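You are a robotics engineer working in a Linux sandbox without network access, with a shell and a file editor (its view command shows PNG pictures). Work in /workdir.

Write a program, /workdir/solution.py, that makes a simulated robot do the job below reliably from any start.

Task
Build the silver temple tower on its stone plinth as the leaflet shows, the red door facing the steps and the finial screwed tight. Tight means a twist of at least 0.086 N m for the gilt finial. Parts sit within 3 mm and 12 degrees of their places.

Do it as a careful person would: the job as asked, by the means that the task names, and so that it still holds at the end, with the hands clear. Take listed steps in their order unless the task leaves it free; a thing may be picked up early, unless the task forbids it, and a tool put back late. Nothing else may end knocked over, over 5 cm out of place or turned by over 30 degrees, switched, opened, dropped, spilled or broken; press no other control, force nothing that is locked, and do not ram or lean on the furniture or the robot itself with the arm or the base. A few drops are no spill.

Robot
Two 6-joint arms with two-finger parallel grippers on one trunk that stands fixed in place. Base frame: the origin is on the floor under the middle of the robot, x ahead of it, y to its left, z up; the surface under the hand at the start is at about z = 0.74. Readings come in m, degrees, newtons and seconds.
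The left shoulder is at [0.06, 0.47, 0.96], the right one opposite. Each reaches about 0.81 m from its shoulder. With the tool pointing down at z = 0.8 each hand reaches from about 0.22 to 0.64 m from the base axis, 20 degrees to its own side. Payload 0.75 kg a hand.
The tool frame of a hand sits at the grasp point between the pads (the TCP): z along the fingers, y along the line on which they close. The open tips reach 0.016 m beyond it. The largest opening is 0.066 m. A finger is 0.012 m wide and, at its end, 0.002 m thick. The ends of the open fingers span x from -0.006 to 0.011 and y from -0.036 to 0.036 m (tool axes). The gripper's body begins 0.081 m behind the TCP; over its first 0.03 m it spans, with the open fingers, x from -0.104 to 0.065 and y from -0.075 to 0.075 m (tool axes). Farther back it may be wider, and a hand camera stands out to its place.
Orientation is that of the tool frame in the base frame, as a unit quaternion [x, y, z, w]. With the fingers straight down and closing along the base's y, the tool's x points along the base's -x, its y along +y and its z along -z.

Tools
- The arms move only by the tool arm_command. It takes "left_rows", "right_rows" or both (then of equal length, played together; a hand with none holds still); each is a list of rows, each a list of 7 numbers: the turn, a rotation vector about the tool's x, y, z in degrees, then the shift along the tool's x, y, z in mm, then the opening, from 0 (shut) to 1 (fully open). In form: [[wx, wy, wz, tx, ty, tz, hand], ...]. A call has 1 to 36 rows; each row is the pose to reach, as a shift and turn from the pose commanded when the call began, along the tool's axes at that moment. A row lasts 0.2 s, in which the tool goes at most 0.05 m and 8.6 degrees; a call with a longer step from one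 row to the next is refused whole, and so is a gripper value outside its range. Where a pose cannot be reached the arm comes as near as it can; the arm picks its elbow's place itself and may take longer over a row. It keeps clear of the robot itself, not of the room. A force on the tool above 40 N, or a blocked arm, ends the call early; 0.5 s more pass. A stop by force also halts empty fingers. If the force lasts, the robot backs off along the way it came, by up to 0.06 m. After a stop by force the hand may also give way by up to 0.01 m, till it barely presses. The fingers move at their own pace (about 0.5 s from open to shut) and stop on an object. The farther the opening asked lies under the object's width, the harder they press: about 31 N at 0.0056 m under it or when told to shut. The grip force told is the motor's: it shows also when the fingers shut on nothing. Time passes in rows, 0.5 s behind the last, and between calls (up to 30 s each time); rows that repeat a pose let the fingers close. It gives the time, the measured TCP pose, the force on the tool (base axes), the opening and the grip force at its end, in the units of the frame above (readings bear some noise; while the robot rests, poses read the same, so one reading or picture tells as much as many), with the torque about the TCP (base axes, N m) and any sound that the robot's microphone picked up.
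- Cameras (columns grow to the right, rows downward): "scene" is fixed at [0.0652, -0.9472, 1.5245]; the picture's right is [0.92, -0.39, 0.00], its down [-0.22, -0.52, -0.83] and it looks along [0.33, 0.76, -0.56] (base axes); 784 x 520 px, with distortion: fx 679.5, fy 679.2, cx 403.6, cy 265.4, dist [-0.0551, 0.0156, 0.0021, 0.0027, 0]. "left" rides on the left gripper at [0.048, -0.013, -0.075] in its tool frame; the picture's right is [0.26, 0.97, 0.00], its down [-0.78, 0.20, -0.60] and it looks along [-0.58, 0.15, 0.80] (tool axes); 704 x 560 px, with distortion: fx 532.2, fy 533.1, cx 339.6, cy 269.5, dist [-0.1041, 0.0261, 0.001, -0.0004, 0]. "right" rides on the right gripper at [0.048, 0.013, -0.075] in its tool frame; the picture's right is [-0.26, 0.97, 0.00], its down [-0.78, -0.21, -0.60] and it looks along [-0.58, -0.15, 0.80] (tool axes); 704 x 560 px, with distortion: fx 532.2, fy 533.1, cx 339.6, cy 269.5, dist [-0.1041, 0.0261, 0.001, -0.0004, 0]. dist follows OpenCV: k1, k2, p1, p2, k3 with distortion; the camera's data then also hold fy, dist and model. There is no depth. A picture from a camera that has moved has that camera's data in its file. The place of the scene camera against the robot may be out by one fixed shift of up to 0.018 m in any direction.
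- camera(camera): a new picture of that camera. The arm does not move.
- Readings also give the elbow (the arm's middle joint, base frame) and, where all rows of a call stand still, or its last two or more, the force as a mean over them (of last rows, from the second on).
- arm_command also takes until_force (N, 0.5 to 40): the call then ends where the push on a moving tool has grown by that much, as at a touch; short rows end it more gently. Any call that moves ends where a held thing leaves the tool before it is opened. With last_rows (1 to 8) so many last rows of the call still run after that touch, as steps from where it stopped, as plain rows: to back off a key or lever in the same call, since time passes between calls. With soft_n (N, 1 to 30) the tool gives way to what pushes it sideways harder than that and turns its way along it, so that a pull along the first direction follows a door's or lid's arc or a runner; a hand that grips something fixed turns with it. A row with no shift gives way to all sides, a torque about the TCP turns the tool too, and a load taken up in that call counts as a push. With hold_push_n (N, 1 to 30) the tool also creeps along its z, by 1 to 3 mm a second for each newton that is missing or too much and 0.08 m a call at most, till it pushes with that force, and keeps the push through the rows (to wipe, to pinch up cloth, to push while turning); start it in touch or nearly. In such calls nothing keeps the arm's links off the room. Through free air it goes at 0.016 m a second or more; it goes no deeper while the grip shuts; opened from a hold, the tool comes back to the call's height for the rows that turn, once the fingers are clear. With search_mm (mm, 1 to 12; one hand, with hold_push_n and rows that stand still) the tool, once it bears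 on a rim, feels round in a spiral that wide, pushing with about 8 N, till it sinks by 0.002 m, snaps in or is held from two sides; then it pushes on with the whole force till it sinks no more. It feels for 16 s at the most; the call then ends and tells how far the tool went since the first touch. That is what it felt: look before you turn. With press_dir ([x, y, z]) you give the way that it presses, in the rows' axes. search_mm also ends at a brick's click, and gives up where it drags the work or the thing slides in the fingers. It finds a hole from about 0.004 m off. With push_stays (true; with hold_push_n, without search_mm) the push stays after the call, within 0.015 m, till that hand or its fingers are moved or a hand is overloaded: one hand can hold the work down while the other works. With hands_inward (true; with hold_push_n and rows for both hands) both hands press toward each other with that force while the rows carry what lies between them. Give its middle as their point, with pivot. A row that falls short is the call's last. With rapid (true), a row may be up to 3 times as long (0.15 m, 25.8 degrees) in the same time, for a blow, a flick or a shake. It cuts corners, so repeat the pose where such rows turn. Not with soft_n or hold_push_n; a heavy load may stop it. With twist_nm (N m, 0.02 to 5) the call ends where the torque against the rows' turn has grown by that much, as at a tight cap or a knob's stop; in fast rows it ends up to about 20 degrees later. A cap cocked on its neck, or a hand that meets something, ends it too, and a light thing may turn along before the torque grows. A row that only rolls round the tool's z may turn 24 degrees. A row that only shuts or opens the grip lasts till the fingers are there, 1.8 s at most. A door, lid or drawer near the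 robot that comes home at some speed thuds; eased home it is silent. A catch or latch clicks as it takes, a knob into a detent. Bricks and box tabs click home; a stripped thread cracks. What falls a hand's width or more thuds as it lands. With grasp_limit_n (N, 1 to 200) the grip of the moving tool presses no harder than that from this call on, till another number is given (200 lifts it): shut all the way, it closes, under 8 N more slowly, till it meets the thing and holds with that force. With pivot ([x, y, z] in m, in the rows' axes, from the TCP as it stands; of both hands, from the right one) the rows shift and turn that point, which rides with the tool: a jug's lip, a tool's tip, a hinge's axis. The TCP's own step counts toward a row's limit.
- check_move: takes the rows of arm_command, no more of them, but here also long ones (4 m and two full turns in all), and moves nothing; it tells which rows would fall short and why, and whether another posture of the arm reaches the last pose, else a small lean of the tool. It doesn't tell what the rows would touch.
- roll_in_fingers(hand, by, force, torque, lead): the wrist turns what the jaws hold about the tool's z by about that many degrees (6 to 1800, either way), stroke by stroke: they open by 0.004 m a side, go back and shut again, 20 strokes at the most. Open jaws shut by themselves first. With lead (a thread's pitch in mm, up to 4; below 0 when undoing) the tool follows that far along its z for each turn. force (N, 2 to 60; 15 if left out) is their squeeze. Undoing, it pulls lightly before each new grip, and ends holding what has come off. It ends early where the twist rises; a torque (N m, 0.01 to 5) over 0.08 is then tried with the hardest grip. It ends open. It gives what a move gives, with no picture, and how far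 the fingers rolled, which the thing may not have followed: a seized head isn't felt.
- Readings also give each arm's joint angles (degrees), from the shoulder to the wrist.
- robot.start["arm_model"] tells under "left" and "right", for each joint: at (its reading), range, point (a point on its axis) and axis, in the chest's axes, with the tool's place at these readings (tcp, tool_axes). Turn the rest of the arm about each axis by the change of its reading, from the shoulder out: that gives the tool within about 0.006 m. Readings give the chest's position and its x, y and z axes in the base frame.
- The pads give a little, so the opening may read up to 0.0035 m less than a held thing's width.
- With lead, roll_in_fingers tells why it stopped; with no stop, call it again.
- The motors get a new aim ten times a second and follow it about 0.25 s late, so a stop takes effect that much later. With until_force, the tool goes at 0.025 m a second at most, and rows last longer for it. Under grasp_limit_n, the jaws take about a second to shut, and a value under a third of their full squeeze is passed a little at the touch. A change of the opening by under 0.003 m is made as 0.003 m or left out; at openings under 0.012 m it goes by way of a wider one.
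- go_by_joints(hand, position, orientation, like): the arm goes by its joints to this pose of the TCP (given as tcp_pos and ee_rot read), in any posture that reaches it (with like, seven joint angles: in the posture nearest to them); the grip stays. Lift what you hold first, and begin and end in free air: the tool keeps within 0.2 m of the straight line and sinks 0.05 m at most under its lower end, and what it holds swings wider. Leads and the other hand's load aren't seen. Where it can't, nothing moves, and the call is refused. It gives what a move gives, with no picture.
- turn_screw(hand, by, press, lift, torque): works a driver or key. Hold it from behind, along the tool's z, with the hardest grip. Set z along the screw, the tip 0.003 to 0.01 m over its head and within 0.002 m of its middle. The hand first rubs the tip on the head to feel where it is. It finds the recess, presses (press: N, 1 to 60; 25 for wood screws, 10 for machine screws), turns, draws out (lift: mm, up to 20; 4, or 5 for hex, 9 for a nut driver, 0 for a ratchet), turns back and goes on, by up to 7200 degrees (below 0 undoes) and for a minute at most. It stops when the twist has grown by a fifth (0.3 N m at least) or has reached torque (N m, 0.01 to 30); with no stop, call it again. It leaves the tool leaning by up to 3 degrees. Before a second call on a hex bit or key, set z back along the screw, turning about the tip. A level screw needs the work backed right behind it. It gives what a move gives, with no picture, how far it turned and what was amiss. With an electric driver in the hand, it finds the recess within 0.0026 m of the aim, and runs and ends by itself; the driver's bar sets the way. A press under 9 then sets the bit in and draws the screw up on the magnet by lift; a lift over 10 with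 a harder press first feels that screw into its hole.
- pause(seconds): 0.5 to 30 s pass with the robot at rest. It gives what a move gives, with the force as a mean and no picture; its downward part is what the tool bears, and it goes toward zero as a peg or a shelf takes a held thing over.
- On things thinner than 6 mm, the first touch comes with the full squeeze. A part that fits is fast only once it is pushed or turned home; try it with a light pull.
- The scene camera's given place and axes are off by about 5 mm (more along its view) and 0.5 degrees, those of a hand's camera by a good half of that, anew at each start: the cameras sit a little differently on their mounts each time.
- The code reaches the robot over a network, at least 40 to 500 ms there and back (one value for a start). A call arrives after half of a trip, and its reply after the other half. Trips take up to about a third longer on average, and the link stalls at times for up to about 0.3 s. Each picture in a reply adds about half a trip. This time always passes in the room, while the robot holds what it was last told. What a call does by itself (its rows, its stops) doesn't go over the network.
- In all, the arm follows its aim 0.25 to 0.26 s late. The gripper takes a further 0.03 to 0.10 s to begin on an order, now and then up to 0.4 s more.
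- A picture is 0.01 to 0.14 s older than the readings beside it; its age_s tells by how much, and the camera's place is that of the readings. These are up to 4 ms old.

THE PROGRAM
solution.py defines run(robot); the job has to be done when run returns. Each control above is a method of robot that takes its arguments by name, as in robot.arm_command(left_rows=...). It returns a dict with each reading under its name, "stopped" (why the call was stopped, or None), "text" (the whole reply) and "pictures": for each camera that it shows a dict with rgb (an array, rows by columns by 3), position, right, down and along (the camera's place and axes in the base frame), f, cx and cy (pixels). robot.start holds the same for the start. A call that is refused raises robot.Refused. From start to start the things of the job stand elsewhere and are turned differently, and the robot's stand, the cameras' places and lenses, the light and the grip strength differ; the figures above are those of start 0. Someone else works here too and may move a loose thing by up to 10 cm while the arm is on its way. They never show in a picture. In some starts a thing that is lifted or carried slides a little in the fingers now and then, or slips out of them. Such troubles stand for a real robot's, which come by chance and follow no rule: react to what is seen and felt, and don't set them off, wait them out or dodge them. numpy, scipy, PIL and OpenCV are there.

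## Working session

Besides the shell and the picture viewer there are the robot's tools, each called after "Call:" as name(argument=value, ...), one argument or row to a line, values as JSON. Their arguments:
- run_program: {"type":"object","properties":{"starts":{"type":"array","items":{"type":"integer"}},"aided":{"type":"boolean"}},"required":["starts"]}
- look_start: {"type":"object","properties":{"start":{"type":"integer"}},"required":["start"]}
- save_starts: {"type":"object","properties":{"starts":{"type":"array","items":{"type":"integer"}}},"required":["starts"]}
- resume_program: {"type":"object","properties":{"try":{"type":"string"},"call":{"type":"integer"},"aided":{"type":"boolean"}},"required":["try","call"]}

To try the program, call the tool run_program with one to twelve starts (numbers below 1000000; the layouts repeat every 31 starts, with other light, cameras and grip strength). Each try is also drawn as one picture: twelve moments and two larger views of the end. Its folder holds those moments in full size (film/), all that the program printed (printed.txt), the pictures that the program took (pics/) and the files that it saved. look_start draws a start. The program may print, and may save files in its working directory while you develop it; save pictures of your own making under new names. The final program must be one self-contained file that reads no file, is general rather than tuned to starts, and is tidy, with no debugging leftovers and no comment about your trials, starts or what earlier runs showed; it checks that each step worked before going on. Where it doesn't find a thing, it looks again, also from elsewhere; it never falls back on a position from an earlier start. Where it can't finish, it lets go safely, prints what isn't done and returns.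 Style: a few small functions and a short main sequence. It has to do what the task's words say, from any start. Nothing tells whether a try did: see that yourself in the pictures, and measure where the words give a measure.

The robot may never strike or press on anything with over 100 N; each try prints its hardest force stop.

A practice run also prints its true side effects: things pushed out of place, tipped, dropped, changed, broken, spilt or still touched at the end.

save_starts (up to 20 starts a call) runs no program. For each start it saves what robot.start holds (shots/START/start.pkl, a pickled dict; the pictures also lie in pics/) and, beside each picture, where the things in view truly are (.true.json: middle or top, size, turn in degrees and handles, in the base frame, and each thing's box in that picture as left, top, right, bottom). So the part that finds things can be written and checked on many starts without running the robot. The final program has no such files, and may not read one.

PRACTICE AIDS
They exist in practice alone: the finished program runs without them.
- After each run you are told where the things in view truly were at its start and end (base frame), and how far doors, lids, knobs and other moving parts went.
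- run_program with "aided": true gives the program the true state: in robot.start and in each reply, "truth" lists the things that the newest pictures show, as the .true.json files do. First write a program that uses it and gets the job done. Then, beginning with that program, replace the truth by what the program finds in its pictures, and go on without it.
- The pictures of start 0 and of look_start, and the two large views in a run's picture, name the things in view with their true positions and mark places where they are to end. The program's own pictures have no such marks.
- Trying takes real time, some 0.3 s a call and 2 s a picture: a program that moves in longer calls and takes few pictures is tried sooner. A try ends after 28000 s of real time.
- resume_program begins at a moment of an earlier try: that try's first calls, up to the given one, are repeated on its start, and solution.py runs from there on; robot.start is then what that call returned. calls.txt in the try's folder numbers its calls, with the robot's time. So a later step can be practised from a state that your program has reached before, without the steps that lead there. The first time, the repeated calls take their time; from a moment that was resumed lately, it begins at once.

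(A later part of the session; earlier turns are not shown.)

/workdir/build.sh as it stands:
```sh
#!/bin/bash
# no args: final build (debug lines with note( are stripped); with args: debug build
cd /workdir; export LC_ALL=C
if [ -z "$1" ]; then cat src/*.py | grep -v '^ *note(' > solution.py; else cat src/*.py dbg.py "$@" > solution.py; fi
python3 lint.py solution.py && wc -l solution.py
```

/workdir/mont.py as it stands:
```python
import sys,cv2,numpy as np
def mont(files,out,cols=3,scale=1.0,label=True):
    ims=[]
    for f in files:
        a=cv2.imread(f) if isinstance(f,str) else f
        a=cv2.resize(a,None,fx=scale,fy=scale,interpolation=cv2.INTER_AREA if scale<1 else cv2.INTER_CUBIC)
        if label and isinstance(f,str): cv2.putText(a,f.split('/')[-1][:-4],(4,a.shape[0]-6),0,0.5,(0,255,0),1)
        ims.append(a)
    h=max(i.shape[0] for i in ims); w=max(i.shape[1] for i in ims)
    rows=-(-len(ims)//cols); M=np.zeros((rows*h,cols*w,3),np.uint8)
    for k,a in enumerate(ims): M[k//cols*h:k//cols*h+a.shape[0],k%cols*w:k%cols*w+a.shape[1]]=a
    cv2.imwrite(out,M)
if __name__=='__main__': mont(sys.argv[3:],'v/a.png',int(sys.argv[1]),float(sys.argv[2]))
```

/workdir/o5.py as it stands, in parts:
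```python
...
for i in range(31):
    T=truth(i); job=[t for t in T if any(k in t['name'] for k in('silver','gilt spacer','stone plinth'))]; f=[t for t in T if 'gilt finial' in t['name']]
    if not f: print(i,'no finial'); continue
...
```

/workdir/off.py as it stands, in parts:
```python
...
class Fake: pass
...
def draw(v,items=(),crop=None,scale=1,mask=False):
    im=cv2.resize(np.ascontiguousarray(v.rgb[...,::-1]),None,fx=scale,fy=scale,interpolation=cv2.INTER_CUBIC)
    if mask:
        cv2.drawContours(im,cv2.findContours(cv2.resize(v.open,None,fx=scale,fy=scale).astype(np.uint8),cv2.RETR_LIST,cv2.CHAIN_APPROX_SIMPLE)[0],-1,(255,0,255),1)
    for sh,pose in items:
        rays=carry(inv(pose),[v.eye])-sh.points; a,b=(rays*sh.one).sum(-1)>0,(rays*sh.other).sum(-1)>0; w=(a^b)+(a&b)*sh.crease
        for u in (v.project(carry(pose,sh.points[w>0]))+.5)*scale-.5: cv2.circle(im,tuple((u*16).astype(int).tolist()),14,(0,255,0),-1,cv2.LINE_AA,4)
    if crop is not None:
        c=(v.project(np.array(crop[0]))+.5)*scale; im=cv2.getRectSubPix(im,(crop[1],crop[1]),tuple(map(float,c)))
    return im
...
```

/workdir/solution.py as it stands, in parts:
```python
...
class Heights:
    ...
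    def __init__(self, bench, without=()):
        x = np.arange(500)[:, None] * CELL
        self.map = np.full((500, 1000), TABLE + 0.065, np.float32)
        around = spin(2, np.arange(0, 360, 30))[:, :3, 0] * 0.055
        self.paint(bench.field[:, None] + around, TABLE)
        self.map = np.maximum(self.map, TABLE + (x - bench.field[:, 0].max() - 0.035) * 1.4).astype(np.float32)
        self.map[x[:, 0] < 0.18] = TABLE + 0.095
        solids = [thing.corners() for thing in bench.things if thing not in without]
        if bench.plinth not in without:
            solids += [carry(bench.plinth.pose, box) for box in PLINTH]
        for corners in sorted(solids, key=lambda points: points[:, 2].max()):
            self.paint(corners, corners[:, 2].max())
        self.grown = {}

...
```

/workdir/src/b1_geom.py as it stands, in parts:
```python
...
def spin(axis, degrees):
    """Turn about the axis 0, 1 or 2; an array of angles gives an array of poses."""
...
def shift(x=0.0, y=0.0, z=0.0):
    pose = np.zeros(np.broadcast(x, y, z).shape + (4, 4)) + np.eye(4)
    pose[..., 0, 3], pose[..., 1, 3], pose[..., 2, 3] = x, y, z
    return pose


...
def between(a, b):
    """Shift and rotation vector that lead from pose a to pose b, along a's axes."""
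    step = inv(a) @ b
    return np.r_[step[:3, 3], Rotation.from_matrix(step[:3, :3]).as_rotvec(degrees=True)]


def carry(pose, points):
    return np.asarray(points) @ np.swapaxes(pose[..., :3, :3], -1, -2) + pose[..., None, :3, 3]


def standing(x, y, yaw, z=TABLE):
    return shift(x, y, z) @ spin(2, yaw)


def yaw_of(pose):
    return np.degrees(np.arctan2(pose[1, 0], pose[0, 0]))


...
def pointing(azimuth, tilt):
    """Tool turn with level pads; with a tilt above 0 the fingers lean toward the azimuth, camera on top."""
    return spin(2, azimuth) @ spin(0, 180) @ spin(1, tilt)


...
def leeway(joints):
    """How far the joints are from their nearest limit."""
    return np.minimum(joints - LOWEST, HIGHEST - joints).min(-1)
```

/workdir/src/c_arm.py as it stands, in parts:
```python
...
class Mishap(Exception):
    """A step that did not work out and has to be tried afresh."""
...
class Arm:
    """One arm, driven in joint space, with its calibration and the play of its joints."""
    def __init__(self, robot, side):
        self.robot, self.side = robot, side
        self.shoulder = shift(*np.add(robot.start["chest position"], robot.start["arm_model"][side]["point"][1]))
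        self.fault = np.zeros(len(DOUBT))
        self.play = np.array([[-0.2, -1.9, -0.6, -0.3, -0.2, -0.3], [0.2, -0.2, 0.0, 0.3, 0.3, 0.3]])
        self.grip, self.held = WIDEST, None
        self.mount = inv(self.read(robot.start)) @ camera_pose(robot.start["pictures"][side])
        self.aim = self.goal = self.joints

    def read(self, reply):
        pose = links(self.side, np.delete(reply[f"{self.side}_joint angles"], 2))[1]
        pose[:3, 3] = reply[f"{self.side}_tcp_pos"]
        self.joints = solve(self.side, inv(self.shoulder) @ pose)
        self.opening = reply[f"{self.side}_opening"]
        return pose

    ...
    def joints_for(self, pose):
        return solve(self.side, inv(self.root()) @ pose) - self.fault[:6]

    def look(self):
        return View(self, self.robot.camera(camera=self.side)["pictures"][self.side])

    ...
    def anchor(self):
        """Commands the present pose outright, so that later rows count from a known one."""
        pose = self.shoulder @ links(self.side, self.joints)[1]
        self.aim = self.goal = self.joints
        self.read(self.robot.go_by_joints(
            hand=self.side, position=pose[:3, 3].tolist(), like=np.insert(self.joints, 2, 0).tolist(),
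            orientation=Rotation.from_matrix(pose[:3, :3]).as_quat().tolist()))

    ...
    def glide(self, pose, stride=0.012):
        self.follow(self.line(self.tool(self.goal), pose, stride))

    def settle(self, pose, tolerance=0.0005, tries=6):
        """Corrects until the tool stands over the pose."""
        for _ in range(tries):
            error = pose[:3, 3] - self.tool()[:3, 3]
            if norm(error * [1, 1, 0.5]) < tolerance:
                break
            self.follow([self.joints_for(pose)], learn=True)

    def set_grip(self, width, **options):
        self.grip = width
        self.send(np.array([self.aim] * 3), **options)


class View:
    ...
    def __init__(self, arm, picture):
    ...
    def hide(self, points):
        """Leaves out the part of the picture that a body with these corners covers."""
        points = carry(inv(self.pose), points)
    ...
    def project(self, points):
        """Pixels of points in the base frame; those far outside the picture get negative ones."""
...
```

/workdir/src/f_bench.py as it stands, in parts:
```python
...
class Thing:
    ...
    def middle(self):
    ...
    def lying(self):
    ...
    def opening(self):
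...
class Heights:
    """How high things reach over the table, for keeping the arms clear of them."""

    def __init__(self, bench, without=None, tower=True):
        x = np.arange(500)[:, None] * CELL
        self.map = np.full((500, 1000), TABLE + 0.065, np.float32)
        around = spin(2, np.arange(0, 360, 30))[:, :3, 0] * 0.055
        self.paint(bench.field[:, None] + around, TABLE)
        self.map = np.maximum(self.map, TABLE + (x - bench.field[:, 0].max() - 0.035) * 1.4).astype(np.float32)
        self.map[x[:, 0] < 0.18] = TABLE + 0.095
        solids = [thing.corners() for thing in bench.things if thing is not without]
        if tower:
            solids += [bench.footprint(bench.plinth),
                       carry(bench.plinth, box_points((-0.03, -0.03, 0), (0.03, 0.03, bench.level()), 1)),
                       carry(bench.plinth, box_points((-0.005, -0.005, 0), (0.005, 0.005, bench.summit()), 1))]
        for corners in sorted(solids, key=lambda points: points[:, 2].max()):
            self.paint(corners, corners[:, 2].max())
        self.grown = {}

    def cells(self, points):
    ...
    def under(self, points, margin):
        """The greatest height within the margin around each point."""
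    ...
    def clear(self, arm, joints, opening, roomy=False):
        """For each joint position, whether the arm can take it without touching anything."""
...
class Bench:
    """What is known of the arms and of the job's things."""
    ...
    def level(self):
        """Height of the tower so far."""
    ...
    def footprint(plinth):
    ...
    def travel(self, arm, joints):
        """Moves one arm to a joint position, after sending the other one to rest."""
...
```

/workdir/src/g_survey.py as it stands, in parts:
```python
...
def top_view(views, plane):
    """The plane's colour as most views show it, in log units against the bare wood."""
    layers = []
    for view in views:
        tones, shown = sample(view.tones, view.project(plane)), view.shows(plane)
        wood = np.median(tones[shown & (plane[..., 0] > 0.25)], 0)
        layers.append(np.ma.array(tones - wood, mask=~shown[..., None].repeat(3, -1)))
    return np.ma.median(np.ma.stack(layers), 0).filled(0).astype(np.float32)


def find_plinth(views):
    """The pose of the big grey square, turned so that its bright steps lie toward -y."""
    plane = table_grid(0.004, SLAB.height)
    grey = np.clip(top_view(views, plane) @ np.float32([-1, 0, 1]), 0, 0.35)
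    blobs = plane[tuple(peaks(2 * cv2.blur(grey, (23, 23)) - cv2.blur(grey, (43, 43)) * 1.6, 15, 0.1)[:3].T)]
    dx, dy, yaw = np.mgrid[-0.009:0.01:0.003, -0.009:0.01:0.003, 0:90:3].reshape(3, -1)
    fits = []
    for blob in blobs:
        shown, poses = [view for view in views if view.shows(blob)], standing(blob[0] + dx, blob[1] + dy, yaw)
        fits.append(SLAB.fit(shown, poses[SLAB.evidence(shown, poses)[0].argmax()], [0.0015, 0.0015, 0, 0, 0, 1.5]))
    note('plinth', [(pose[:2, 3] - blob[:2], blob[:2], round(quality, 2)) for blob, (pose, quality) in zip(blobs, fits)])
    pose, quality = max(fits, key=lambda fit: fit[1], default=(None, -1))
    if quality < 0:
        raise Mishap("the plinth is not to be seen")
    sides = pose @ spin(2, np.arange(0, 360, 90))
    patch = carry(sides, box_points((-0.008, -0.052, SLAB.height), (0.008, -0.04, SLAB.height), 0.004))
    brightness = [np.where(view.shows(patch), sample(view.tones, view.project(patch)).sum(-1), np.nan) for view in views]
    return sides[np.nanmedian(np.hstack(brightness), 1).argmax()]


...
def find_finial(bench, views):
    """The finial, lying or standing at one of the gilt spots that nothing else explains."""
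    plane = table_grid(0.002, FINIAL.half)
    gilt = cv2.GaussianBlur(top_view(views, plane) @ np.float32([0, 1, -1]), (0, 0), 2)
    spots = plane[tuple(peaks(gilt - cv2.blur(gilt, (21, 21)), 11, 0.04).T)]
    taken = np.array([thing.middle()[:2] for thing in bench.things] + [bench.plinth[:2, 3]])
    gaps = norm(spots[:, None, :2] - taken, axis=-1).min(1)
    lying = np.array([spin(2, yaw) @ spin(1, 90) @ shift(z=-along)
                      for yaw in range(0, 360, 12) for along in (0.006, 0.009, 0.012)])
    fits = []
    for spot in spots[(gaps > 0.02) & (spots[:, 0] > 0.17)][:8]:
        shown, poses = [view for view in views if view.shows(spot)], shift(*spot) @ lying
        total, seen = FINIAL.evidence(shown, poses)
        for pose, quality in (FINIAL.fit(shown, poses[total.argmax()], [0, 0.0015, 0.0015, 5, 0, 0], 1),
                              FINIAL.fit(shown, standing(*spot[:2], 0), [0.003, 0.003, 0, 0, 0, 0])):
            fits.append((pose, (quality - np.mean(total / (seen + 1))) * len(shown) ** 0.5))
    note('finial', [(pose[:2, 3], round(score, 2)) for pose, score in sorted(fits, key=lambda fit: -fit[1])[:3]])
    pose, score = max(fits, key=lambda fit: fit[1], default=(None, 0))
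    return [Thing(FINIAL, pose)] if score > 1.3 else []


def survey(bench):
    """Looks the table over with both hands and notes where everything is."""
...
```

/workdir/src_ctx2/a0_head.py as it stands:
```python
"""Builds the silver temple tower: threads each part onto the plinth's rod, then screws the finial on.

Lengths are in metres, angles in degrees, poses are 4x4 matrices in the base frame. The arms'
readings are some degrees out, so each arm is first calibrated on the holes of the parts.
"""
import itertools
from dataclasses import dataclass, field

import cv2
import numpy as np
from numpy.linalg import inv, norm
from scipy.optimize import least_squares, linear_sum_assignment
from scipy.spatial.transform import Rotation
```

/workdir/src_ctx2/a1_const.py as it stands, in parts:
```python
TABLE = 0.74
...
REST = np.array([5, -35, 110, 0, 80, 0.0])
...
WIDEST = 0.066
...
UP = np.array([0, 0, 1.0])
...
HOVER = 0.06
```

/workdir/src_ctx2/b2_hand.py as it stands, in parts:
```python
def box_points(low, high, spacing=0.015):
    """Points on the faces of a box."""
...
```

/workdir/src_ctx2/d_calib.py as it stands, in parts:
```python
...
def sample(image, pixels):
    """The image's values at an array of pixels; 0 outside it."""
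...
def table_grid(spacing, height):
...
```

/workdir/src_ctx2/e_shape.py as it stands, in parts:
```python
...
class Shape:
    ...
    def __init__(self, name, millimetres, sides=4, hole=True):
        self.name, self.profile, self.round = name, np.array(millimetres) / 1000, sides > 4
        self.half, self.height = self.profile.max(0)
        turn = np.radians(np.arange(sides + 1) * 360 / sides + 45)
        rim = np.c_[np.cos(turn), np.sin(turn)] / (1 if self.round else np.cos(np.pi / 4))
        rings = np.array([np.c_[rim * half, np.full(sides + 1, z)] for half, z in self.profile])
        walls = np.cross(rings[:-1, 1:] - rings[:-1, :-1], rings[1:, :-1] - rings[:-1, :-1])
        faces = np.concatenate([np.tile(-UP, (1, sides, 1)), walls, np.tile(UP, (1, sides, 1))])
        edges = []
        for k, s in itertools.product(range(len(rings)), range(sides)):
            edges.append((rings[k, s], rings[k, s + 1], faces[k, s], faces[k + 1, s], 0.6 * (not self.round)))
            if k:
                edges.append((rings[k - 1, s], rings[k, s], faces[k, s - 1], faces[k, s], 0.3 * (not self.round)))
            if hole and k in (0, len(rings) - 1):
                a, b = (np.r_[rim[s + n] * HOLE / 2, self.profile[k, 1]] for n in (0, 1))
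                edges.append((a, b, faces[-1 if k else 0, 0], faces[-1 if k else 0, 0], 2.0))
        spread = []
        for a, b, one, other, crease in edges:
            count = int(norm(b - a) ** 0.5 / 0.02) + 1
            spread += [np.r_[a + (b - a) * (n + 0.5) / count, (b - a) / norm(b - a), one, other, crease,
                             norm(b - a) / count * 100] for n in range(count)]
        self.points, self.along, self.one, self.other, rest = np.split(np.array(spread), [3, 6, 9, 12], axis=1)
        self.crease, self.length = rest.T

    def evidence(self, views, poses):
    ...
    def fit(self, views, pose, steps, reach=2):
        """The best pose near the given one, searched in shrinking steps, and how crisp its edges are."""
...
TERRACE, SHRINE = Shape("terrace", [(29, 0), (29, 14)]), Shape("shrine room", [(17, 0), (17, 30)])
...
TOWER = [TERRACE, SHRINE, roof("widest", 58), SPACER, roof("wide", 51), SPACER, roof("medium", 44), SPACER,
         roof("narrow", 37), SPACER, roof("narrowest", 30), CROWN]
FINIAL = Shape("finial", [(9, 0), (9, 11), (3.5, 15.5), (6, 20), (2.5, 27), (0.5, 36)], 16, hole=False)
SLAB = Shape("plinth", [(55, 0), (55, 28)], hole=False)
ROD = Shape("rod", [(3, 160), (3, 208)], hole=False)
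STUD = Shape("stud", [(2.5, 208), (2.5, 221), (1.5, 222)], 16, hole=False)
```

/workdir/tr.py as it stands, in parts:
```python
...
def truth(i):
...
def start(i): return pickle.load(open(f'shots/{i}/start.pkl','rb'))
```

```bash
cd /workdir; sed -i 's/if score > 1.3 else/if score > 1.75 else/; s/if quality < 0:/if quality < 0.25:/' src/g_survey.py
cat >> src/g_survey.py <<'E'

def look_at(bench, target, eyes):
    """A view of the target from the first of these places that a hand's camera can get to, if any."""
    heights = Heights(bench)
    turns = pointing(*np.mgrid[0:360:15, -10:60:10].reshape(2, -1))
    for eye, arm in itertools.product(eyes, sorted(bench.arms, key=lambda arm: norm(arm.shoulder[:3, 3] - target))):
        tools = shift(*(eye - (turns @ arm.mount)[:, :3, 3]).T) @ turns
        x, y, z = carry(inv(tools @ arm.mount), [target])[:, 0].T
        joints = arm.joints_for(tools[(abs(x) < 0.25 * z) & (abs(y + 0.15 * z) < 0.2 * z)])
        joints = joints[heights.clear(arm, joints, WIDEST, roomy=True)]
        if len(joints):
            bench.travel(arm, min(joints, key=lambda each: abs(each - arm.goal).max()))
            return arm.look()
    return None


def redness(view, pose):
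    """How much redder than its top the shrine room is where a door in its -y face would be."""
    door = box_points((-0.002, -SHRINE.half, 0.007), (0.002, -SHRINE.half, 0.015), 0.002)
    top = box_points((-0.012, -0.012, SHRINE.height), (0.012, 0.012, SHRINE.height), 0.008)
    return np.subtract(*(np.median(sample(view.tones, view.project(carry(pose, points))) @ [1, -2, 1])
                         for points in (door, top)))


def find_door(bench, shrine):
    """Looks at the shrine room's faces in turn and, once sure, turns its pose so that the door is toward -y."""
    faces, plain = shrine.pose @ spin(2, np.arange(0, 360, 90)), []
    for k in np.argsort(faces[:, 0, 1])[::-1]:
        eyes = carry(faces[k], [[x, y, z] for y, z in ((-0.11, 0.17), (-0.08, 0.17), (-0.13, 0.25))
                                for x in (0, 0.06, -0.06)])
        view = look_at(bench, shrine.middle(), eyes)
        if view:
            face = refit(SHRINE, view, faces[k])
            note('door', k, round(redness(view, face), 2), round(yaw_of(face)))
            if redness(view, face) > 0.25:
                shrine.pose, shrine.door_known = face, True
                return
            plain.append(k)
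    if len(plain) == 3:
        shrine.pose, shrine.door_known = np.delete(faces, plain, 0)[0], True


def refit(shape, view, pose):
    """The exact pose of a thing that should be near this one, standing or lying."""
    steps = [0.002, 0.002, 0, 0, 0, 2 * (not shape.round)] if pose[2, 2] > 0.7 else [0, 0.002, 0.002, 3, 0, 0]
    found, quality = shape.fit([view], pose, steps, 3)
    note('refit', shape.name, (between(pose, found) * [1e3, 1e3, 1e3, 1, 1, 1]).round(1), round(quality, 2))
    if quality < CRISP:
        raise Mishap(f"the {shape.name} is not where it should be")
    return found

E
cat > src/h_plan.py <<'E'

# ---------------------------------------------------------------- planning how to carry things

@dataclass
class Move:
    """A way to carry a thing: the arm, the tool's pose in the thing's frame, and the pose the thing is to get."""
    arm: Arm
    hand: np.ndarray
    goal: np.ndarray


def hold(thing, azimuth, tilt):
    """Tool pose in the thing's frame, with the fingertips just clear of the table and of the plane of its foot."""
    tool = pointing(azimuth, tilt)
    tips = carry(tool, [[-0.003, 0, 0.016], [0.009, 0, 0.016]])
    axis, foot = thing.pose[:3, 2], thing.pose[:3, 3]
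    if thing.lying():
        tool[:3, 3] = foot + axis * (0.0015 - (tips @ axis).min())
    elif thing.shape is FINIAL:
        tool[:3, 3] = foot
    else:
        tool[:3, 3] = foot - tips.mean(0) - (tips[0] - tips[1]) * np.clip(tilt / 110, -0.35, 0.35)
    tool[2, 3] = TABLE + (0.008 if thing.shape is SHRINE else 0.002) - tips[:, 2].min()
    return inv(thing.pose) @ tool


def moves_to(bench, heights, thing, tilts, goals, rise=HOVER):
    """For each arm and way of holding the thing, the move to the first goal that it reaches with ease."""
    if thing.lying():
        azimuths = yaw_of(thing.pose @ spin(1, -90)) + np.array([0, 180])
    else:
        azimuths = yaw_of(thing.pose) + np.arange(0, 360, 30 if thing.shape.round else 90)
    moves = []
    for tilt, azimuth, arm in itertools.product(tilts, azimuths, bench.arms):
        hand = hold(thing, azimuth, tilt)
        ease = heights.ease(arm, goals @ hand, thing.opening(), rise)
        if ease.any():
            moves.append(Move(arm, hand, goals[ease.argmax()]))
    return moves


def free_poses(bench, heights, thing):
    """The thing's pose carried to free spots among the parts, the nearest first, in all turns."""
    spots, (x, y, _) = table_grid(0.02, 0).reshape(-1, 3), thing.middle()
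    outline = cv2.convexHull(bench.field[:, :2].astype(np.float32))
    inside = np.array([cv2.pointPolygonTest(outline, spot[:2], False) for spot in spots]) > 0
    spots = spots[inside & (heights.under(spots, thing.shape.half * 1.4 + 0.02) < TABLE + 0.001)]
    spots = spots[np.argsort(norm(spots - thing.middle(), axis=1))]
    turns = spin(2, np.arange(0, 360, 20)) @ shift(-x, -y) @ thing.pose
    return (shift(spots[:, 0], spots[:, 1])[:, None] @ turns).reshape(-1, 4, 4)


def starts_for(bench, heights, thing, moves):
    """The free poses from which one of the moves could begin."""
    poses = free_poses(bench, heights, thing)
    fine = np.zeros(len(poses), bool)
    for move in moves:
        fine[~fine] = heights.ease(move.arm, poses[~fine] @ move.hand, thing.opening()) > 5
    return poses[fine]


def first_move(bench, heights, thing, moves):
    """One of the moves if it can begin where the thing is, or else one that takes it nearer to such a start."""
    for _ in range(3):
        ease = [heights.ease(move.arm, (thing.pose @ move.hand)[None], thing.opening())[0] for move in moves]
        if any(ease):
            return moves[np.minimum(ease, 4).argmax()]
        moves = moves_to(bench, heights, thing, TABLE_TILTS, starts_for(bench, heights, thing, moves))
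    raise Mishap(f"the {thing.shape.name} cannot be taken where it is")


def toward_rod(bench, thing):
    """The next move that takes the thing onto the rod or nearer to that; a lying finial is stood up first."""
    heights, upright = Heights(bench, thing), thing
    if thing.lying():
        upright = Thing(thing.shape, standing(*thing.middle()[:2], 0))
    turns = np.arange(0, 360, 30 if thing.shape is FINIAL else 360 if thing.shape is SHRINE else 90)
    moves = moves_to(bench, Heights(bench, thing, tower=False), upright, (0,) if thing.shape is FINIAL else ROD_TILTS,
                     bench.plinth @ standing(0, 0, turns, bench.level()), ABOVE - bench.level())
    if thing.lying():
        moves = moves_to(bench, heights, thing, RIGHTING_TILTS, starts_for(bench, heights, upright, moves))
    return first_move(bench, heights, thing, moves)


def aside(bench, thing, allowed):
    """The next move that takes the thing to a free spot of which the function allows the pose."""
    heights = Heights(bench, thing)
    poses = free_poses(bench, heights, thing)
    return first_move(bench, heights, thing, moves_to(bench, heights, thing, TABLE_TILTS, poses[allowed(poses)]))

E
cat > src/i_moves.py <<'E'

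# ---------------------------------------------------------------- picking up and setting down

def check_grip(arm, shape, width):
    note('grip', shape.name, arm.opening)
    if not width - 0.005 < arm.opening < width + 0.003:
        raise Mishap(f"the {shape.name} is not between the pads")


def check_hold(arm):
    """Measures how the thing lies between the pads, and gives the view with the thing left out."""
    held = arm.held
    check_grip(arm, held.shape, 2 * held.shape.half)
    view = arm.look()
    tool = arm.tool(view.joints)
    across = abs(held.pose[1, :3]).argmax()
    steps = np.r_[[0.0012] * 3, 0, 0, 0]
    steps[across], steps[3 + across] = 0.0003, 2
    pose, quality = held.shape.fit([view], tool @ held.pose, steps)
    note('held', (between(tool @ held.pose, pose) * [1e3, 1e3, 1e3, 1, 1, 1]).round(1), round(quality, 2))
    if quality < CRISP:
        raise Mishap(f"the {held.shape.name} has shifted in the fingers")
    held.pose = inv(tool) @ pose
    view.hide(carry(tool, held.corners()))
    return view


def pick(bench, thing, move):
    """Takes a close look at the thing, grips it and lifts it a little."""
    arm = move.arm
    bench.travel(arm, arm.joints_for(shift(z=HOVER) @ thing.pose @ move.hand))
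    thing.pose = refit(thing.shape, arm.look(), thing.pose)
    grasp = thing.pose @ move.hand
    arm.set_grip(thing.opening())
    for height in (0.012, 0):
        arm.glide(shift(z=height) @ grasp)
        arm.settle(shift(z=height) @ grasp, 0.001, 4)
    note('at grasp', (between(grasp, arm.tool()) * [1e3, 1e3, 1e3, 1, 1, 1]).round(1))
    arm.set_grip(0)
    check_grip(arm, thing.shape, 2 * thing.shape.half)
    arm.held, arm.origin = Thing(thing.shape, inv(move.hand), thing.door_known), thing.pose
    bench.things.remove(thing)
    arm.glide(shift(z=HOVER) @ grasp)


def let_go(arm, rise):
    """Opens the fingers and draws the hand straight up."""
    arm.set_grip(arm.held.opening())
    arm.held = None
    arm.glide(shift(z=rise) @ arm.tool(arm.goal), 0.02)
    arm.set_grip(WIDEST)


def set_down(bench, arm, goal):
    bench.travel(arm, arm.joints_for(shift(z=HOVER) @ goal @ inv(arm.held.pose)))
    check_hold(arm)
    for height in (0.012, 0):
        release = shift(z=height) @ goal @ inv(arm.held.pose)
        arm.glide(release)
        arm.settle(release, 0.001, 2)
    bench.things.append(Thing(arm.held.shape, goal, arm.held.door_known))
    let_go(arm, HOVER)

E
git rm -q --cached src/h_moves.py 2>/dev/null; rm src/h_moves.py
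cat >> src/a1_const.py <<'E'
ABOVE = 0.24
CRISP = 0.3
TABLE_TILTS, ROD_TILTS, RIGHTING_TILTS = (15, 0, 30, 40, -20), (37, 40, 33), (42, -46)
E
cat > src/j_tower.py <<'E'

# ---------------------------------------------------------------- threading parts onto the rod

def tool_over(arm, goal, height, x=0.0, y=0.0):
    """Tool pose that has the held part over its goal, with its foot at this height over the table."""
    return shift(x, y, TABLE + height - goal[2, 3]) @ goal @ inv(arm.held.pose)


def foot_height(arm):
    return (arm.tool() @ arm.held.pose)[2, 3] - TABLE


def sight_rod(bench, arm, goal):
    """Finds the rod's tip from two sides with the part in hand, and gives the goal as it then lies."""
    view = check_hold(arm)
    room = cv2.erode(view.open, np.ones((31, 31)), borderValue=0)
    tip = carry(bench.plinth, [UP * STUD.height, UP * 0.2])
    offsets = (spin(2, np.arange(0, 360, 20))[:, None, :2, 0] * np.c_[0.025:0.07:0.01]).reshape(-1, 2)
    tools = tool_over(arm, goal, ABOVE, *offsets.T)
    shown = sample(room, view.project(carry(arm.tool(view.joints) @ inv(tools), tip))).min(1) > 0.9
    pairs = list(itertools.combinations(offsets[shown & (leeway(arm.joints_for(tools)) > -5)], 2))
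    if not pairs:
        raise Mishap("the rod cannot be seen past the part")
    first, second = min(pairs, key=lambda pair: (norm(pair[0]) + norm(pair[1])) / norm(pair[0] - pair[1]) ** 0.6)
    bench.travel(arm, arm.joints_for(tool_over(arm, goal, ABOVE + 0.012)))
    views = []
    for offset in (first, second):
        arm.glide(tool_over(arm, goal, ABOVE, *offset), 0.02)
        views.append(check_hold(arm))
    pose, quality = STUD.on(ROD, bench.level()).fit(views, bench.plinth, [0.001, 0.001, 0, 0, 0, 0], 5)
    note('rod', first.round(3), second.round(3), ((pose - bench.plinth)[:2, 3] * 1e3).round(1), round(quality, 2))
    if quality < CRISP:
        raise Mishap("the rod is not where it should be")
    goal, bench.plinth = pose @ inv(bench.plinth) @ goal, pose
    return goal


def sinks(arm, goal, height, stride):
    """Lowers the held part to this height; tells whether it got there."""
    arm.glide(tool_over(arm, goal, height), stride)
    note('sink', round(height, 3), (between(shift(z=TABLE + height - goal[2, 3]) @ goal, arm.tool() @ arm.held.pose) * [1e3, 1e3, 1e3, 1, 1, 1]).round(1))
    return foot_height(arm) < height + 0.004


def dab(arm, goal, ledge, radii):
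    """Dabs at growing distances round the goal until the part sinks past the ledge; gives the goal that did it."""
    offsets = [(0, 0)] + [spin(2, turn + 30 * k)[:2, 0] * radius
                          for k, radius in enumerate(radii) for turn in (0, 180, 60, 240, 120, 300)]
    for offset in offsets:
        trial = shift(*offset) @ goal
        arm.glide(tool_over(arm, trial, ledge + 0.004))
        arm.settle(tool_over(arm, trial, ledge + 0.004))
        if sinks(arm, trial, ledge - 0.008, 0.003):
            return trial
        arm.glide(tool_over(arm, trial, ledge + 0.004))
    raise Mishap(f"the {arm.held.shape.name} does not go onto the rod")


def thread(bench, arm, goal):
    """Leads the held part over the stud and the rod's shoulder, and down onto the tower."""
    goal = sight_rod(bench, arm, goal)
    arm.glide(tool_over(arm, goal, ABOVE - 0.005), 0.02)
    arm.settle(tool_over(arm, goal, ABOVE - 0.005), 0.001)
    check_hold(arm)
    goal = dab(arm, goal, STUD.height, (0.002, 0.004))
    goal = dab(arm, goal, ROD.height, (0.0008, 0.0016))
    for height in np.linspace(ROD.height - 0.008, bench.level() - 0.001, int((0.21 - bench.level()) / 0.035) + 2)[1:]:
        if not sinks(arm, goal, height, 0.008):
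            raise Mishap(f"the {arm.held.shape.name} sticks on the rod")
    let_go(arm, ABOVE + 0.015 - bench.level())
    bench.todo = bench.todo[1:]
    inspect(bench)


def inspect(bench):
    """Looks at the tower from the side, to take the plinth's pose anew and to see that the last part sits."""
    target = bench.plinth[:3, 3] + UP * bench.level() * 0.8
    eyes = target + carry(spin(2, np.arange(0, 360, 30)), [[0.14, 0, 0.34 - bench.level() * 0.8]])[:, 0]
    view = look_at(bench, target, sorted(eyes, key=lambda eye: min(norm(arm.tool()[:3, 3] - eye) for arm in bench.arms)))
    bench.plinth = refit(SLAB, view, bench.plinth)
    for shape in TOWER[:len(TOWER) + 1 - len(bench.todo)][-1:]:
        refit(shape, view, bench.plinth @ shift(z=bench.level() - shape.height))

E
cat > src/l_plinth.py <<'E'

# ---------------------------------------------------------------- bringing the plinth within reach

def shoulder_gap(bench, points):
    return np.min([norm(points[..., :2] - arm.shoulder[:2, 3], axis=-1) for arm in bench.arms], 0)


def sweep_gap(bench, step, points):
    """How far the points lie from the area that the plinth sweeps in this step."""
    corners = bench.footprint(bench.plinth)[:, :2]
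    outline = cv2.convexHull(np.vstack([corners, corners + step]).astype(np.float32))
    return np.array([-cv2.pointPolygonTest(outline, point[:2], True) for point in points])


def in_the_way(bench, step):
    gaps = sweep_gap(bench, step, [thing.middle() for thing in bench.things])
    return [thing for thing, gap in zip(bench.things, gaps) if gap < thing.shape.half * 1.4 + 0.015]


def plan_slide(bench):
    """The shortest, least obstructed slide after which a hand can stand upright over the rod."""
    steps = np.mgrid[-0.2:0.2:0.01, -0.2:0.2:0.01].reshape(2, -1).T
    outline = cv2.convexHull(bench.field[:, :2].astype(np.float32))
    steps = [step for step, end in zip(steps, steps + bench.plinth[:2, 3])
             if REACH - 0.05 < shoulder_gap(bench, end) < REACH - 0.012 and end[0] > 0.28
             and cv2.pointPolygonTest(outline, end, True) > 0.03]
    heights, open_table = Heights(bench, tower=False), Heights(bench, *bench.things, tower=False)
    for step in sorted(steps, key=lambda step: norm(step) + 0.05 * len(in_the_way(bench, step))):
        way = shift(*np.linspace(0, step, 5).T) @ bench.plinth
        for tilt, turn, arm in itertools.product((45, 50), (0, 90, 180, 270), bench.arms):
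            hand = shift(z=0.065) @ pointing(turn, tilt) @ shift(z=-0.006)
            if heights.ease(arm, way @ hand, 0.04, ABOVE - 0.05).all():
                return step, Move(arm, hand, way[-1])
    raise Mishap("the plinth cannot be brought within reach")


def slide_plinth(bench):
    """Clears the way, takes the rod low down and slides the plinth along the table."""
    step, move = plan_slide(bench)
    note('slide', step.round(2), move.arm.side, [thing.shape.name for thing in in_the_way(bench, step)])
    for thing in in_the_way(bench, step)[:1]:
        margin = thing.shape.half * 1.4 + 0.035
        return carry_out(bench, thing, aside(bench, thing, lambda poses: sweep_gap(bench, step, poses[..., 3]) > margin))
    arm, lift = move.arm, shift(z=ABOVE - 0.05)
    bench.travel(arm, arm.joints_for(lift @ bench.plinth @ move.hand))
    grasp = refit(SLAB, arm.look(), bench.plinth) @ move.hand
    arm.set_grip(0.04)
    arm.settle(lift @ grasp, 0.001, 3)
    arm.glide(grasp)
    arm.settle(grasp, 0.001, 3)
    arm.set_grip(0)
    check_grip(arm, ROD, 2 * ROD.half)
    arm.glide(shift(*step) @ grasp, 0.006)
    note('slid', (between(shift(*step) @ grasp, arm.tool()) * [1e3, 1e3, 1e3, 1, 1, 1]).round(1))
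    pose = arm.tool() @ inv(move.hand)
    bench.plinth = standing(*carry(pose, [UP * 0.065])[0, :2], yaw_of(pose))
    arm.follow([arm.joints])
    arm.set_grip(0.04)
    arm.glide(lift @ bench.plinth @ move.hand, 0.02)
    arm.set_grip(WIDEST)
    inspect(bench)

E
cat > src/z_main.py <<'E'

# ---------------------------------------------------------------- the job

def carry_out(bench, thing, move):
    note('MOVE', thing.shape.name, move.arm.side, 'tilt', round(np.degrees(np.arccos(-(thing.pose @ move.hand)[2, 2]))), thing.middle().round(3), '->', move.goal[:3, 3].round(3))
    pick(bench, thing, move)
    if move.goal[2, 3] < TABLE + 0.02:
        set_down(bench, move.arm, move.goal)
    elif thing.shape is FINIAL:
        screw_on(bench, move.arm, move.goal)
    else:
        thread(bench, move.arm, move.goal)


def next_part(bench):
    """Takes the part whose turn it is one move farther."""
    things = [thing for thing in bench.things if thing.shape is bench.todo[0]]
    if not things:
        raise Mishap(f"the {bench.todo[0].name} is not to be seen")
    thing = min(things, key=lambda thing: norm(thing.middle() - bench.plinth[:3, 3]))
    if thing.shape is SHRINE and not thing.door_known:
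        find_door(bench, thing)
    if thing.shape is SHRINE and not thing.door_known:
        move = aside(bench, thing, lambda poses: shoulder_gap(bench, poses[..., 3]) < 0.45)
    else:
        move = toward_rod(bench, thing)
    carry_out(bench, thing, move)


def advance(bench):
    if not bench.surveyed:
        survey(bench)
    elif shoulder_gap(bench, bench.plinth[:3, 3]) > REACH and bench.level() < 0.05:
        slide_plinth(bench)
    else:
        next_part(bench)


def begin(bench):
    for arm in bench.arms:
        arm.glide(shift(z=max(1.09 - arm.tool()[2, 3], 0.001)) @ arm.tool(), 0.03)
    for arm in bench.arms:
        arm.anchor()
        arm.follow([REST], learn=True)


def run(robot):
    bench = Bench(robot)
    begin(bench)
    while bench.todo:
        advance(bench)
E
echo 'REACH = 0.545' >> src/a1_const.py
cat > src/k_finial.py <<'E'

# ---------------------------------------------------------------- screwing the finial on

def screw_on(bench, arm, goal):
    raise NotImplementedError

E
python3 - <<'E'
def sub(f,a,b):
    s=open(f).read(); assert s.count(a)==1,(f,a,s.count(a)); open(f,'w').write(s.replace(a,b))
sub('src/f_bench.py','def __init__(self, bench, without=None, tower=True):','def __init__(self, bench, *without, tower=True):')
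sub('src/f_bench.py','if thing is not without]','if thing not in without]')
sub('src/l_plinth.py','heights, open_table = Heights(bench, tower=False), Heights(bench, *bench.things, tower=False)','heights = Heights(bench, tower=False)')
sub('src/c_arm.py','self.grip, self.held = WIDEST, None','self.grip, self.held, self.origin = WIDEST, None, None')
sub('src/e_shape.py','''        self.points, self.along, self.one, self.other, rest = np.split(np.array(spread), [3, 6, 9, 12], axis=1)
        self.crease, self.length = rest.T
''','''        self.edges = np.array(spread)

    def on(self, other, lowest):
        """This shape together with another, from this height upward."""
        both, edges = copy.copy(self), np.vstack([self.edges, other.edges])
        both.edges = edges[edges[:, 2] > lowest]
        return both
''')
sub('src/e_shape.py','''        for view in views:
            rays = carry(inv(poses), [view.eye]) - self.points
            one, other = (np.einsum("pij,ij->pi", rays, normals) > 0 for normals in (self.one, self.other))
            weight = ((one ^ other) + (one & other) * self.crease) * self.length
            shown = np.nonzero(weight)
            pixels, ahead = (view.project(carry(poses, self.points + self.along * gap)[shown]) for gap in (0, 0.0005))
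''','''        points, along, *faces, crease, length = np.split(self.edges, [3, 6, 9, 12, 13], axis=1)
        for view in views:
            rays = carry(inv(poses), [view.eye]) - points
            one, other = (np.einsum("pij,ij->pi", rays, normals) > 0 for normals in faces)
            weight = ((one ^ other) + (one & other) * crease.T) * length.T
            shown = np.nonzero(weight)
            pixels, ahead = (view.project(carry(poses, points + along * gap)[shown]) for gap in (0, 0.0005))
''')
sub('src/a0_head.py','import itertools\nfrom dataclasses import dataclass, field','import copy\nimport itertools\nfrom dataclasses import dataclass')
sub('off.py','''        rays=carry(inv(pose),[v.eye])-sh.points; a,b=(rays*sh.one).sum(-1)>0,(rays*sh.other).sum(-1)>0; w=(a^b)+(a&b)*sh.crease
        for u in (v.project(carry(pose,sh.points[w>0]))''','''        E=sh.edges; rays=carry(inv(pose),[v.eye])-E[:,:3]; a,b=(rays*E[:,6:9]).sum(-1)>0,(rays*E[:,9:12]).sum(-1)>0; w=(a^b)+(a&b)*E[:,12]
        for u in (v.project(carry(pose,E[w>0,:3]))''')
E
cat > plantest.py <<'E'
"""kinematic dry run of the planner on true layouts"""
from off import *
import tr
K={k.name:k for k in TOWER}
def bench_for(i):
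    r=Fake(); r.start=tr.start(i); B=Bench(r)
    for t in truth(i):
        n=t['name'].replace('silver ','').replace('gilt ',''); c=t['centre']
        if n in K and n!=t['name']: B.things.append(Thing(K[n],standing(*c[:2],t['yaw']),True))
        if n=='finial': B.things.append(Thing(FINIAL,standing(*c[:2],t['yaw'],TABLE+.009)@spin(1,90)@shift(z=-.018)))
        if n=='stone plinth': B.plinth=standing(*c[:2],t['yaw'])@shift(y=.009)
    B.field=np.array([t.middle() for t in B.things]+[B.plinth[:3,3]]); B.surveyed=True
    for a in B.arms: a.goal=a.aim=a.joints=REST
    return B
def follow(s,path,stride=0,learn=False): s.goal=s.aim=s.joints=path[-1]
Arm.follow=follow; Arm.set_grip=lambda s,w:setattr(s,'grip',w); Arm.look=lambda s:True
sol.refit=lambda sh,v,p:p if v else 1/0; sol.check_grip=lambda *a:0; sol.check_hold=lambda a:0
def thread(B,a,goal):
    B.travel(a,a.joints_for(tool_over(a,goal,ABOVE+.012))); a.held=None; a.grip=WIDEST; B.todo=B.todo[1:]; inspect(B)
sol.thread=sol.screw_on=thread
for i in map(int,sys.argv[1:] or range(31)):
    B=bench_for(i); out=[]; t0=time.time()
    def note(*a):
        if a[0]=='slide': out.append('[%s %s %d]'%(a[1],a[2][0],len(a[3])))
        if a[0]=='MOVE': out.append(a[1].split()[0][:3]+a[2][0].upper()+str(a[4])+('' if a[-1][2]>.76 else '*'))
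    sol.note=note
    try:
        while B.todo and len(out)<60: advance(B)
    except Exception as e: out.append('FAIL '+repr(e)); import traceback; isinstance(e,Mishap) or traceback.print_exc(limit=-2)
    print(i,'%.0fs'%(time.time()-t0),'relays',sum('*' in o for o in out),' '.join(out),flush=True)
E
./build.sh && OMP_NUM_THREADS=1 python3 plantest.py 0 1 2
```

```text
1085 solution.py
0 14s relays 5 [[-0.01  0.04] r 1] terR40* [[-0.01  0.04] r 0] terR37 shrR37 widL15* widL33 spaR33 widR37 spaL15* spaL33 medL37 spaR37 narR37 spaR37 narR37 croR37 finR15* finR46* finL0
1 18s relays 5 [[-0.03  0.03] r 0] terR37 shrL37 widL37 spaL37 widR37 spaL15* spaR37 medL33 spaL30* spaL37 narR15* narR37 spaL37 narL37 croL37 finL15* finL42* finL0
2 13s relays 1 terR37 shrL33 widL15* widL37 FAIL Mishap('the spacer cannot be taken where it is')
```

```bash
cd /workdir; export OMP_NUM_THREADS=1; (python3 plantest.py $(seq 3 16) > v/p1.txt 2>&1 &) ; python3 plantest.py $(seq 17 30) > v/p2.txt 2>&1; sleep 20; cat v/p1.txt v/p2.txt
```

```text
3 17s relays 3 [[-0.04 -0.03] r 1] medR15* [[-0.04 -0.03] r 0] terR37 shrL15* shrR37 widR37 spaR37 widR37 spaR37 medR15* medR37 spaR37 narR37 spaR37 narR37 croR37 FAIL Mishap('the finial cannot be taken where it is')
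4 21s relays 11 [[-0.06 -0.06] r 0] terR15* terR37 shrL15* shrR37 widL15* widR37 spaL15* spaR37 widR15* widR37 spaR37 medL15* medR37 spaL15* spaR40 narR37 spaL15* spaR37 narR15* narR37 croR33 finL15* finR42* finR0
5 4s relays 1 [[-0.03  0.05] l 0] terR40* terL33 FAIL Mishap('the shrine room cannot be taken where it is')
6 30s relays 10 [[0.   0.02] l 1] spaL15* [[0.   0.02] l 0] terR15* terR37 shrL20* shrL37 widL37 spaR37 widL15* widR37 spaL15* spaL37 medL15* medL37 spaR37 narR37 spaL15* spaL37 narR20* narR37 croL20* croL37 finL46* finL0
7 10s relays 6 [[-0.03 -0.02] r 0] terL15* terR37 shrL15* shrR37 widL15* widR33 spaL15* spaR37 widR0* widR37 spaL15* spaR37 FAIL Mishap('the medium roof cannot be taken where it is')
8 12s relays 4 terR33 shrL40* shrR33 widL37 spaL37 widR0* widR37 spaL37 medR37 spaR40 narR37 spaL37 narR37 croR37 finL30* finR42* finR0
9 2s relays 1 terL37 shrL15* shrL33 FAIL Mishap('the widest roof cannot be taken where it is')
10 19s relays 2 terR37 shrR37 widL37 spaR15* spaR37 widR37 spaL37 medL37 spaL37 narR15* narR37 spaL37 narL33 croL37 FAIL Mishap('the finial cannot be taken where it is')
11 17s relays 13 [[-0.1  0.1] l 3] shrL15* [[-0.1  0.1] l 2] widL15* [[-0.1  0.1] l 1] narL15* [[-0.1  0.1] l 0] terR15* terL33 shrL15* shrL33 widL33 spaL15* spaL33 widL15* widL37 spaL37 medL15* medL37 spaL33 narR15* narL33 spaL37 narL15* narL37 croR15* croL37 finL15* finL42* finL0
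12 18s relays 9 [[-0.05  0.01] l 0] terL37 shrL15* shrL33 widL15* widL37 spaL15* spaL37 widR15* widL33 spaL15* spaL37 medL37 spaL37 narL15* narL37 spaL37 narL15* narL37 croR15* croL33 finL42* finL0
13 18s relays 2 [[-0.01  0.01] l 0] terR15* terL37 shrL37 widL37 spaL15* spaL33 FAIL Mishap('the wide roof cannot be taken where it is')
14 13s relays 3 [[-0.04  0.04] l 1] medL15* [[-0.04  0.04] l 0] terR15* terR37 shrL15* shrL37 widL37 spaL37 widR37 FAIL Mishap('the spacer cannot be taken where it is')
15 13s relays 3 terR37 shrL15* shrL37 widL33 spaL0* spaR40 widR15* widR37 FAIL Mishap('the spacer cannot be taken where it is')
16 4s relays 0 FAIL Mishap('the plinth cannot be brought within reach')
17 15s relays 1 terR37 shrL40 widL40 spaL40 widR15* widR40 spaR37 medL40 FAIL Mishap('the spacer cannot be taken where it is')
18 4s relays 2 [[-0.03 -0.03] l 0] terR37 shrL15* shrR33 widL15* widL40 FAIL Mishap('no clear way for the left arm')
19 22s relays 6 [[-0.03 -0.02] l 0] terR37 shrL15* shrR37 widL37 spaL37 widL37 spaR15* spaR37 medL37 spaL37 narR15* narR37 spaL37 narR15* narR37 croL37 finL15* finL42* finR0
20 32s relays 6 terR15* terL37 shrL40 widL37 spaL37 widL40 spaL37 medL20* medL37 spaL37 narR15* narL37 spaR15* spaL37 narR15* narL40 croR15* croL37 FAIL Mishap('the finial cannot be taken where it is')
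21 10s relays 1 [[0.01 0.09] l 0] terR15* terL37 shrL37 widL33 FAIL Mishap('the spacer cannot be taken where it is')
22 22s relays 4 [[-0.03  0.01] l 0] terR37 shrR15* shrR37 widL37 spaL15* spaR37 widR15* widR37 spaL20* spaL37 medL37 spaR37 narR37 FAIL Mishap('the spacer cannot be taken where it is')
23 18s relays 1 terL33 shrL33 widL15* widL37 spaL37 widR37 spaL37 medL37 FAIL Mishap('the spacer cannot be taken where it is')
24 9s relays 1 terR37 shrL15* shrL37 widL37 spaL37 FAIL Mishap('the wide roof cannot be taken where it is')
25 21s relays 14 [[-0.04  0.09] l 1] widL15* [[-0.04  0.09] l 0] terR15* terL37 shrL15* shrL33 widL15* widL33 spaL15* spaL33 widR15* widL37 spaL15* spaL33 medL15* medL33 spaR30* spaL37 narR15* narL37 spaR15* spaL37 narL33 croR15* croL37 finL15* finR42* finL0
26 19s relays 3 [[-0.03  0.08] l 0] terR37 shrR37 widL0* widL33 spaL33 widR37 spaL37 medL15* medL37 spaR37 narR37 spaL15* spaL37 narR37 FAIL Mishap('the crown block cannot be taken where it is')
27 1s relays 1 [[-0.12 -0.08] r 1] widL30* [[-0.12 -0.08] r 0] FAIL Mishap('the terrace cannot be taken where it is')
28 15s relays 5 terR37 shrR37 widL20* widR37 spaR37 widR37 spaL15* spaR37 medR37 spaR37 narR37 spaL15* spaR37 narR15* narR37 croR37 finR42* finL0
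29 4s relays 0 FAIL Mishap('the plinth cannot be brought within reach')
30 2s relays 1 [[-0.05  0.04] l 1] narL15* [[-0.05  0.04] l 0] FAIL Mishap('the terrace cannot be taken where it is')
```

```bash
cd /workdir; python3 - <<'E'
s=open('plantest.py').read()
s=s.replace("    except Exception as e: out.append('FAIL '+repr(e));","    except Exception as e: diag(B,i); out.append('FAIL '+repr(e));")
s=s.replace("for i in map(int","""def diag(B,i):
    H=Heights(B); im=cv2.cvtColor(np.clip((H.map-TABLE)*2500+40,0,255).astype(np.uint8),cv2.COLOR_GRAY2BGR)
    th=min([t for t in B.things if t.shape is B.todo[0]],key=lambda t:norm(t.middle()-B.plinth[:3,3])); H=Heights(B,th)
    for p in free_poses(B,H,th)[::18]: cv2.circle(im,tuple(H.cells(p[:3,3])[::-1].tolist()),1,(0,200,0),-1)
    cv2.circle(im,tuple(H.cells(th.middle())[::-1].tolist()),12,(0,0,255),1)
    for a in B.arms: cv2.circle(im,tuple(H.cells(a.shoulder[:3,3])[::-1].tolist()),272,(255,100,0),1)
    im=np.ascontiguousarray(im[380:50:-1,770:230:-1]); cv2.putText(im,str(i)+' '+th.shape.name,(5,20),0,.6,(0,0,255),2); cv2.imwrite('v/f%02d.png'%i,im)
    msg=''
    for a in B.arms:
        az=yaw_of(th.pose@spin(1,-90))+np.array([0,180]) if th.lying() else yaw_of(th.pose)+np.arange(0,360,90)
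        E=np.array([[H.ease(a,(th.pose@hold(th,z,t))[None],th.opening())[0] for z in az] for t in TABLE_TILTS]); msg+=' %s:%d'%(a.side,(E>0).sum())
    print('   diag',th.middle().round(2),msg)
for i in map(int""")
open('plantest.py','w').write(s)
E
export OMP_NUM_THREADS=1; rm -f v/f*.png; (python3 plantest.py 2 5 7 9 13 14 > v/p1.txt 2>&1 &) ; python3 plantest.py 16 21 24 27 29 30 > v/p2.txt 2>&1; sleep 25; cat v/p1.txt v/p2.txt | grep diag; python3 mont.py 3 1 v/f*.png
```

```text
   diag [0.18 0.13 0.75]  left:0 right:0
   diag [0.62 0.06 0.75]  left:0 right:0
   diag [0.62 0.   0.75]  left:0 right:0
   diag [0.29 0.3  0.75]  left:4 right:0
   diag [ 0.23 -0.19  0.75]  left:0 right:0
   diag [ 0.53 -0.11  0.75]  left:0 right:9
   diag [0.55 0.1  0.75]  left:0 right:0
   diag [ 0.21 -0.24  0.75]  left:0 right:0
   diag [ 0.54 -0.22  0.75]  left:0 right:3
   diag [ 0.53 -0.18  0.75]  left:0 right:10
   diag [ 0.58 -0.04  0.75]  left:0 right:2
```

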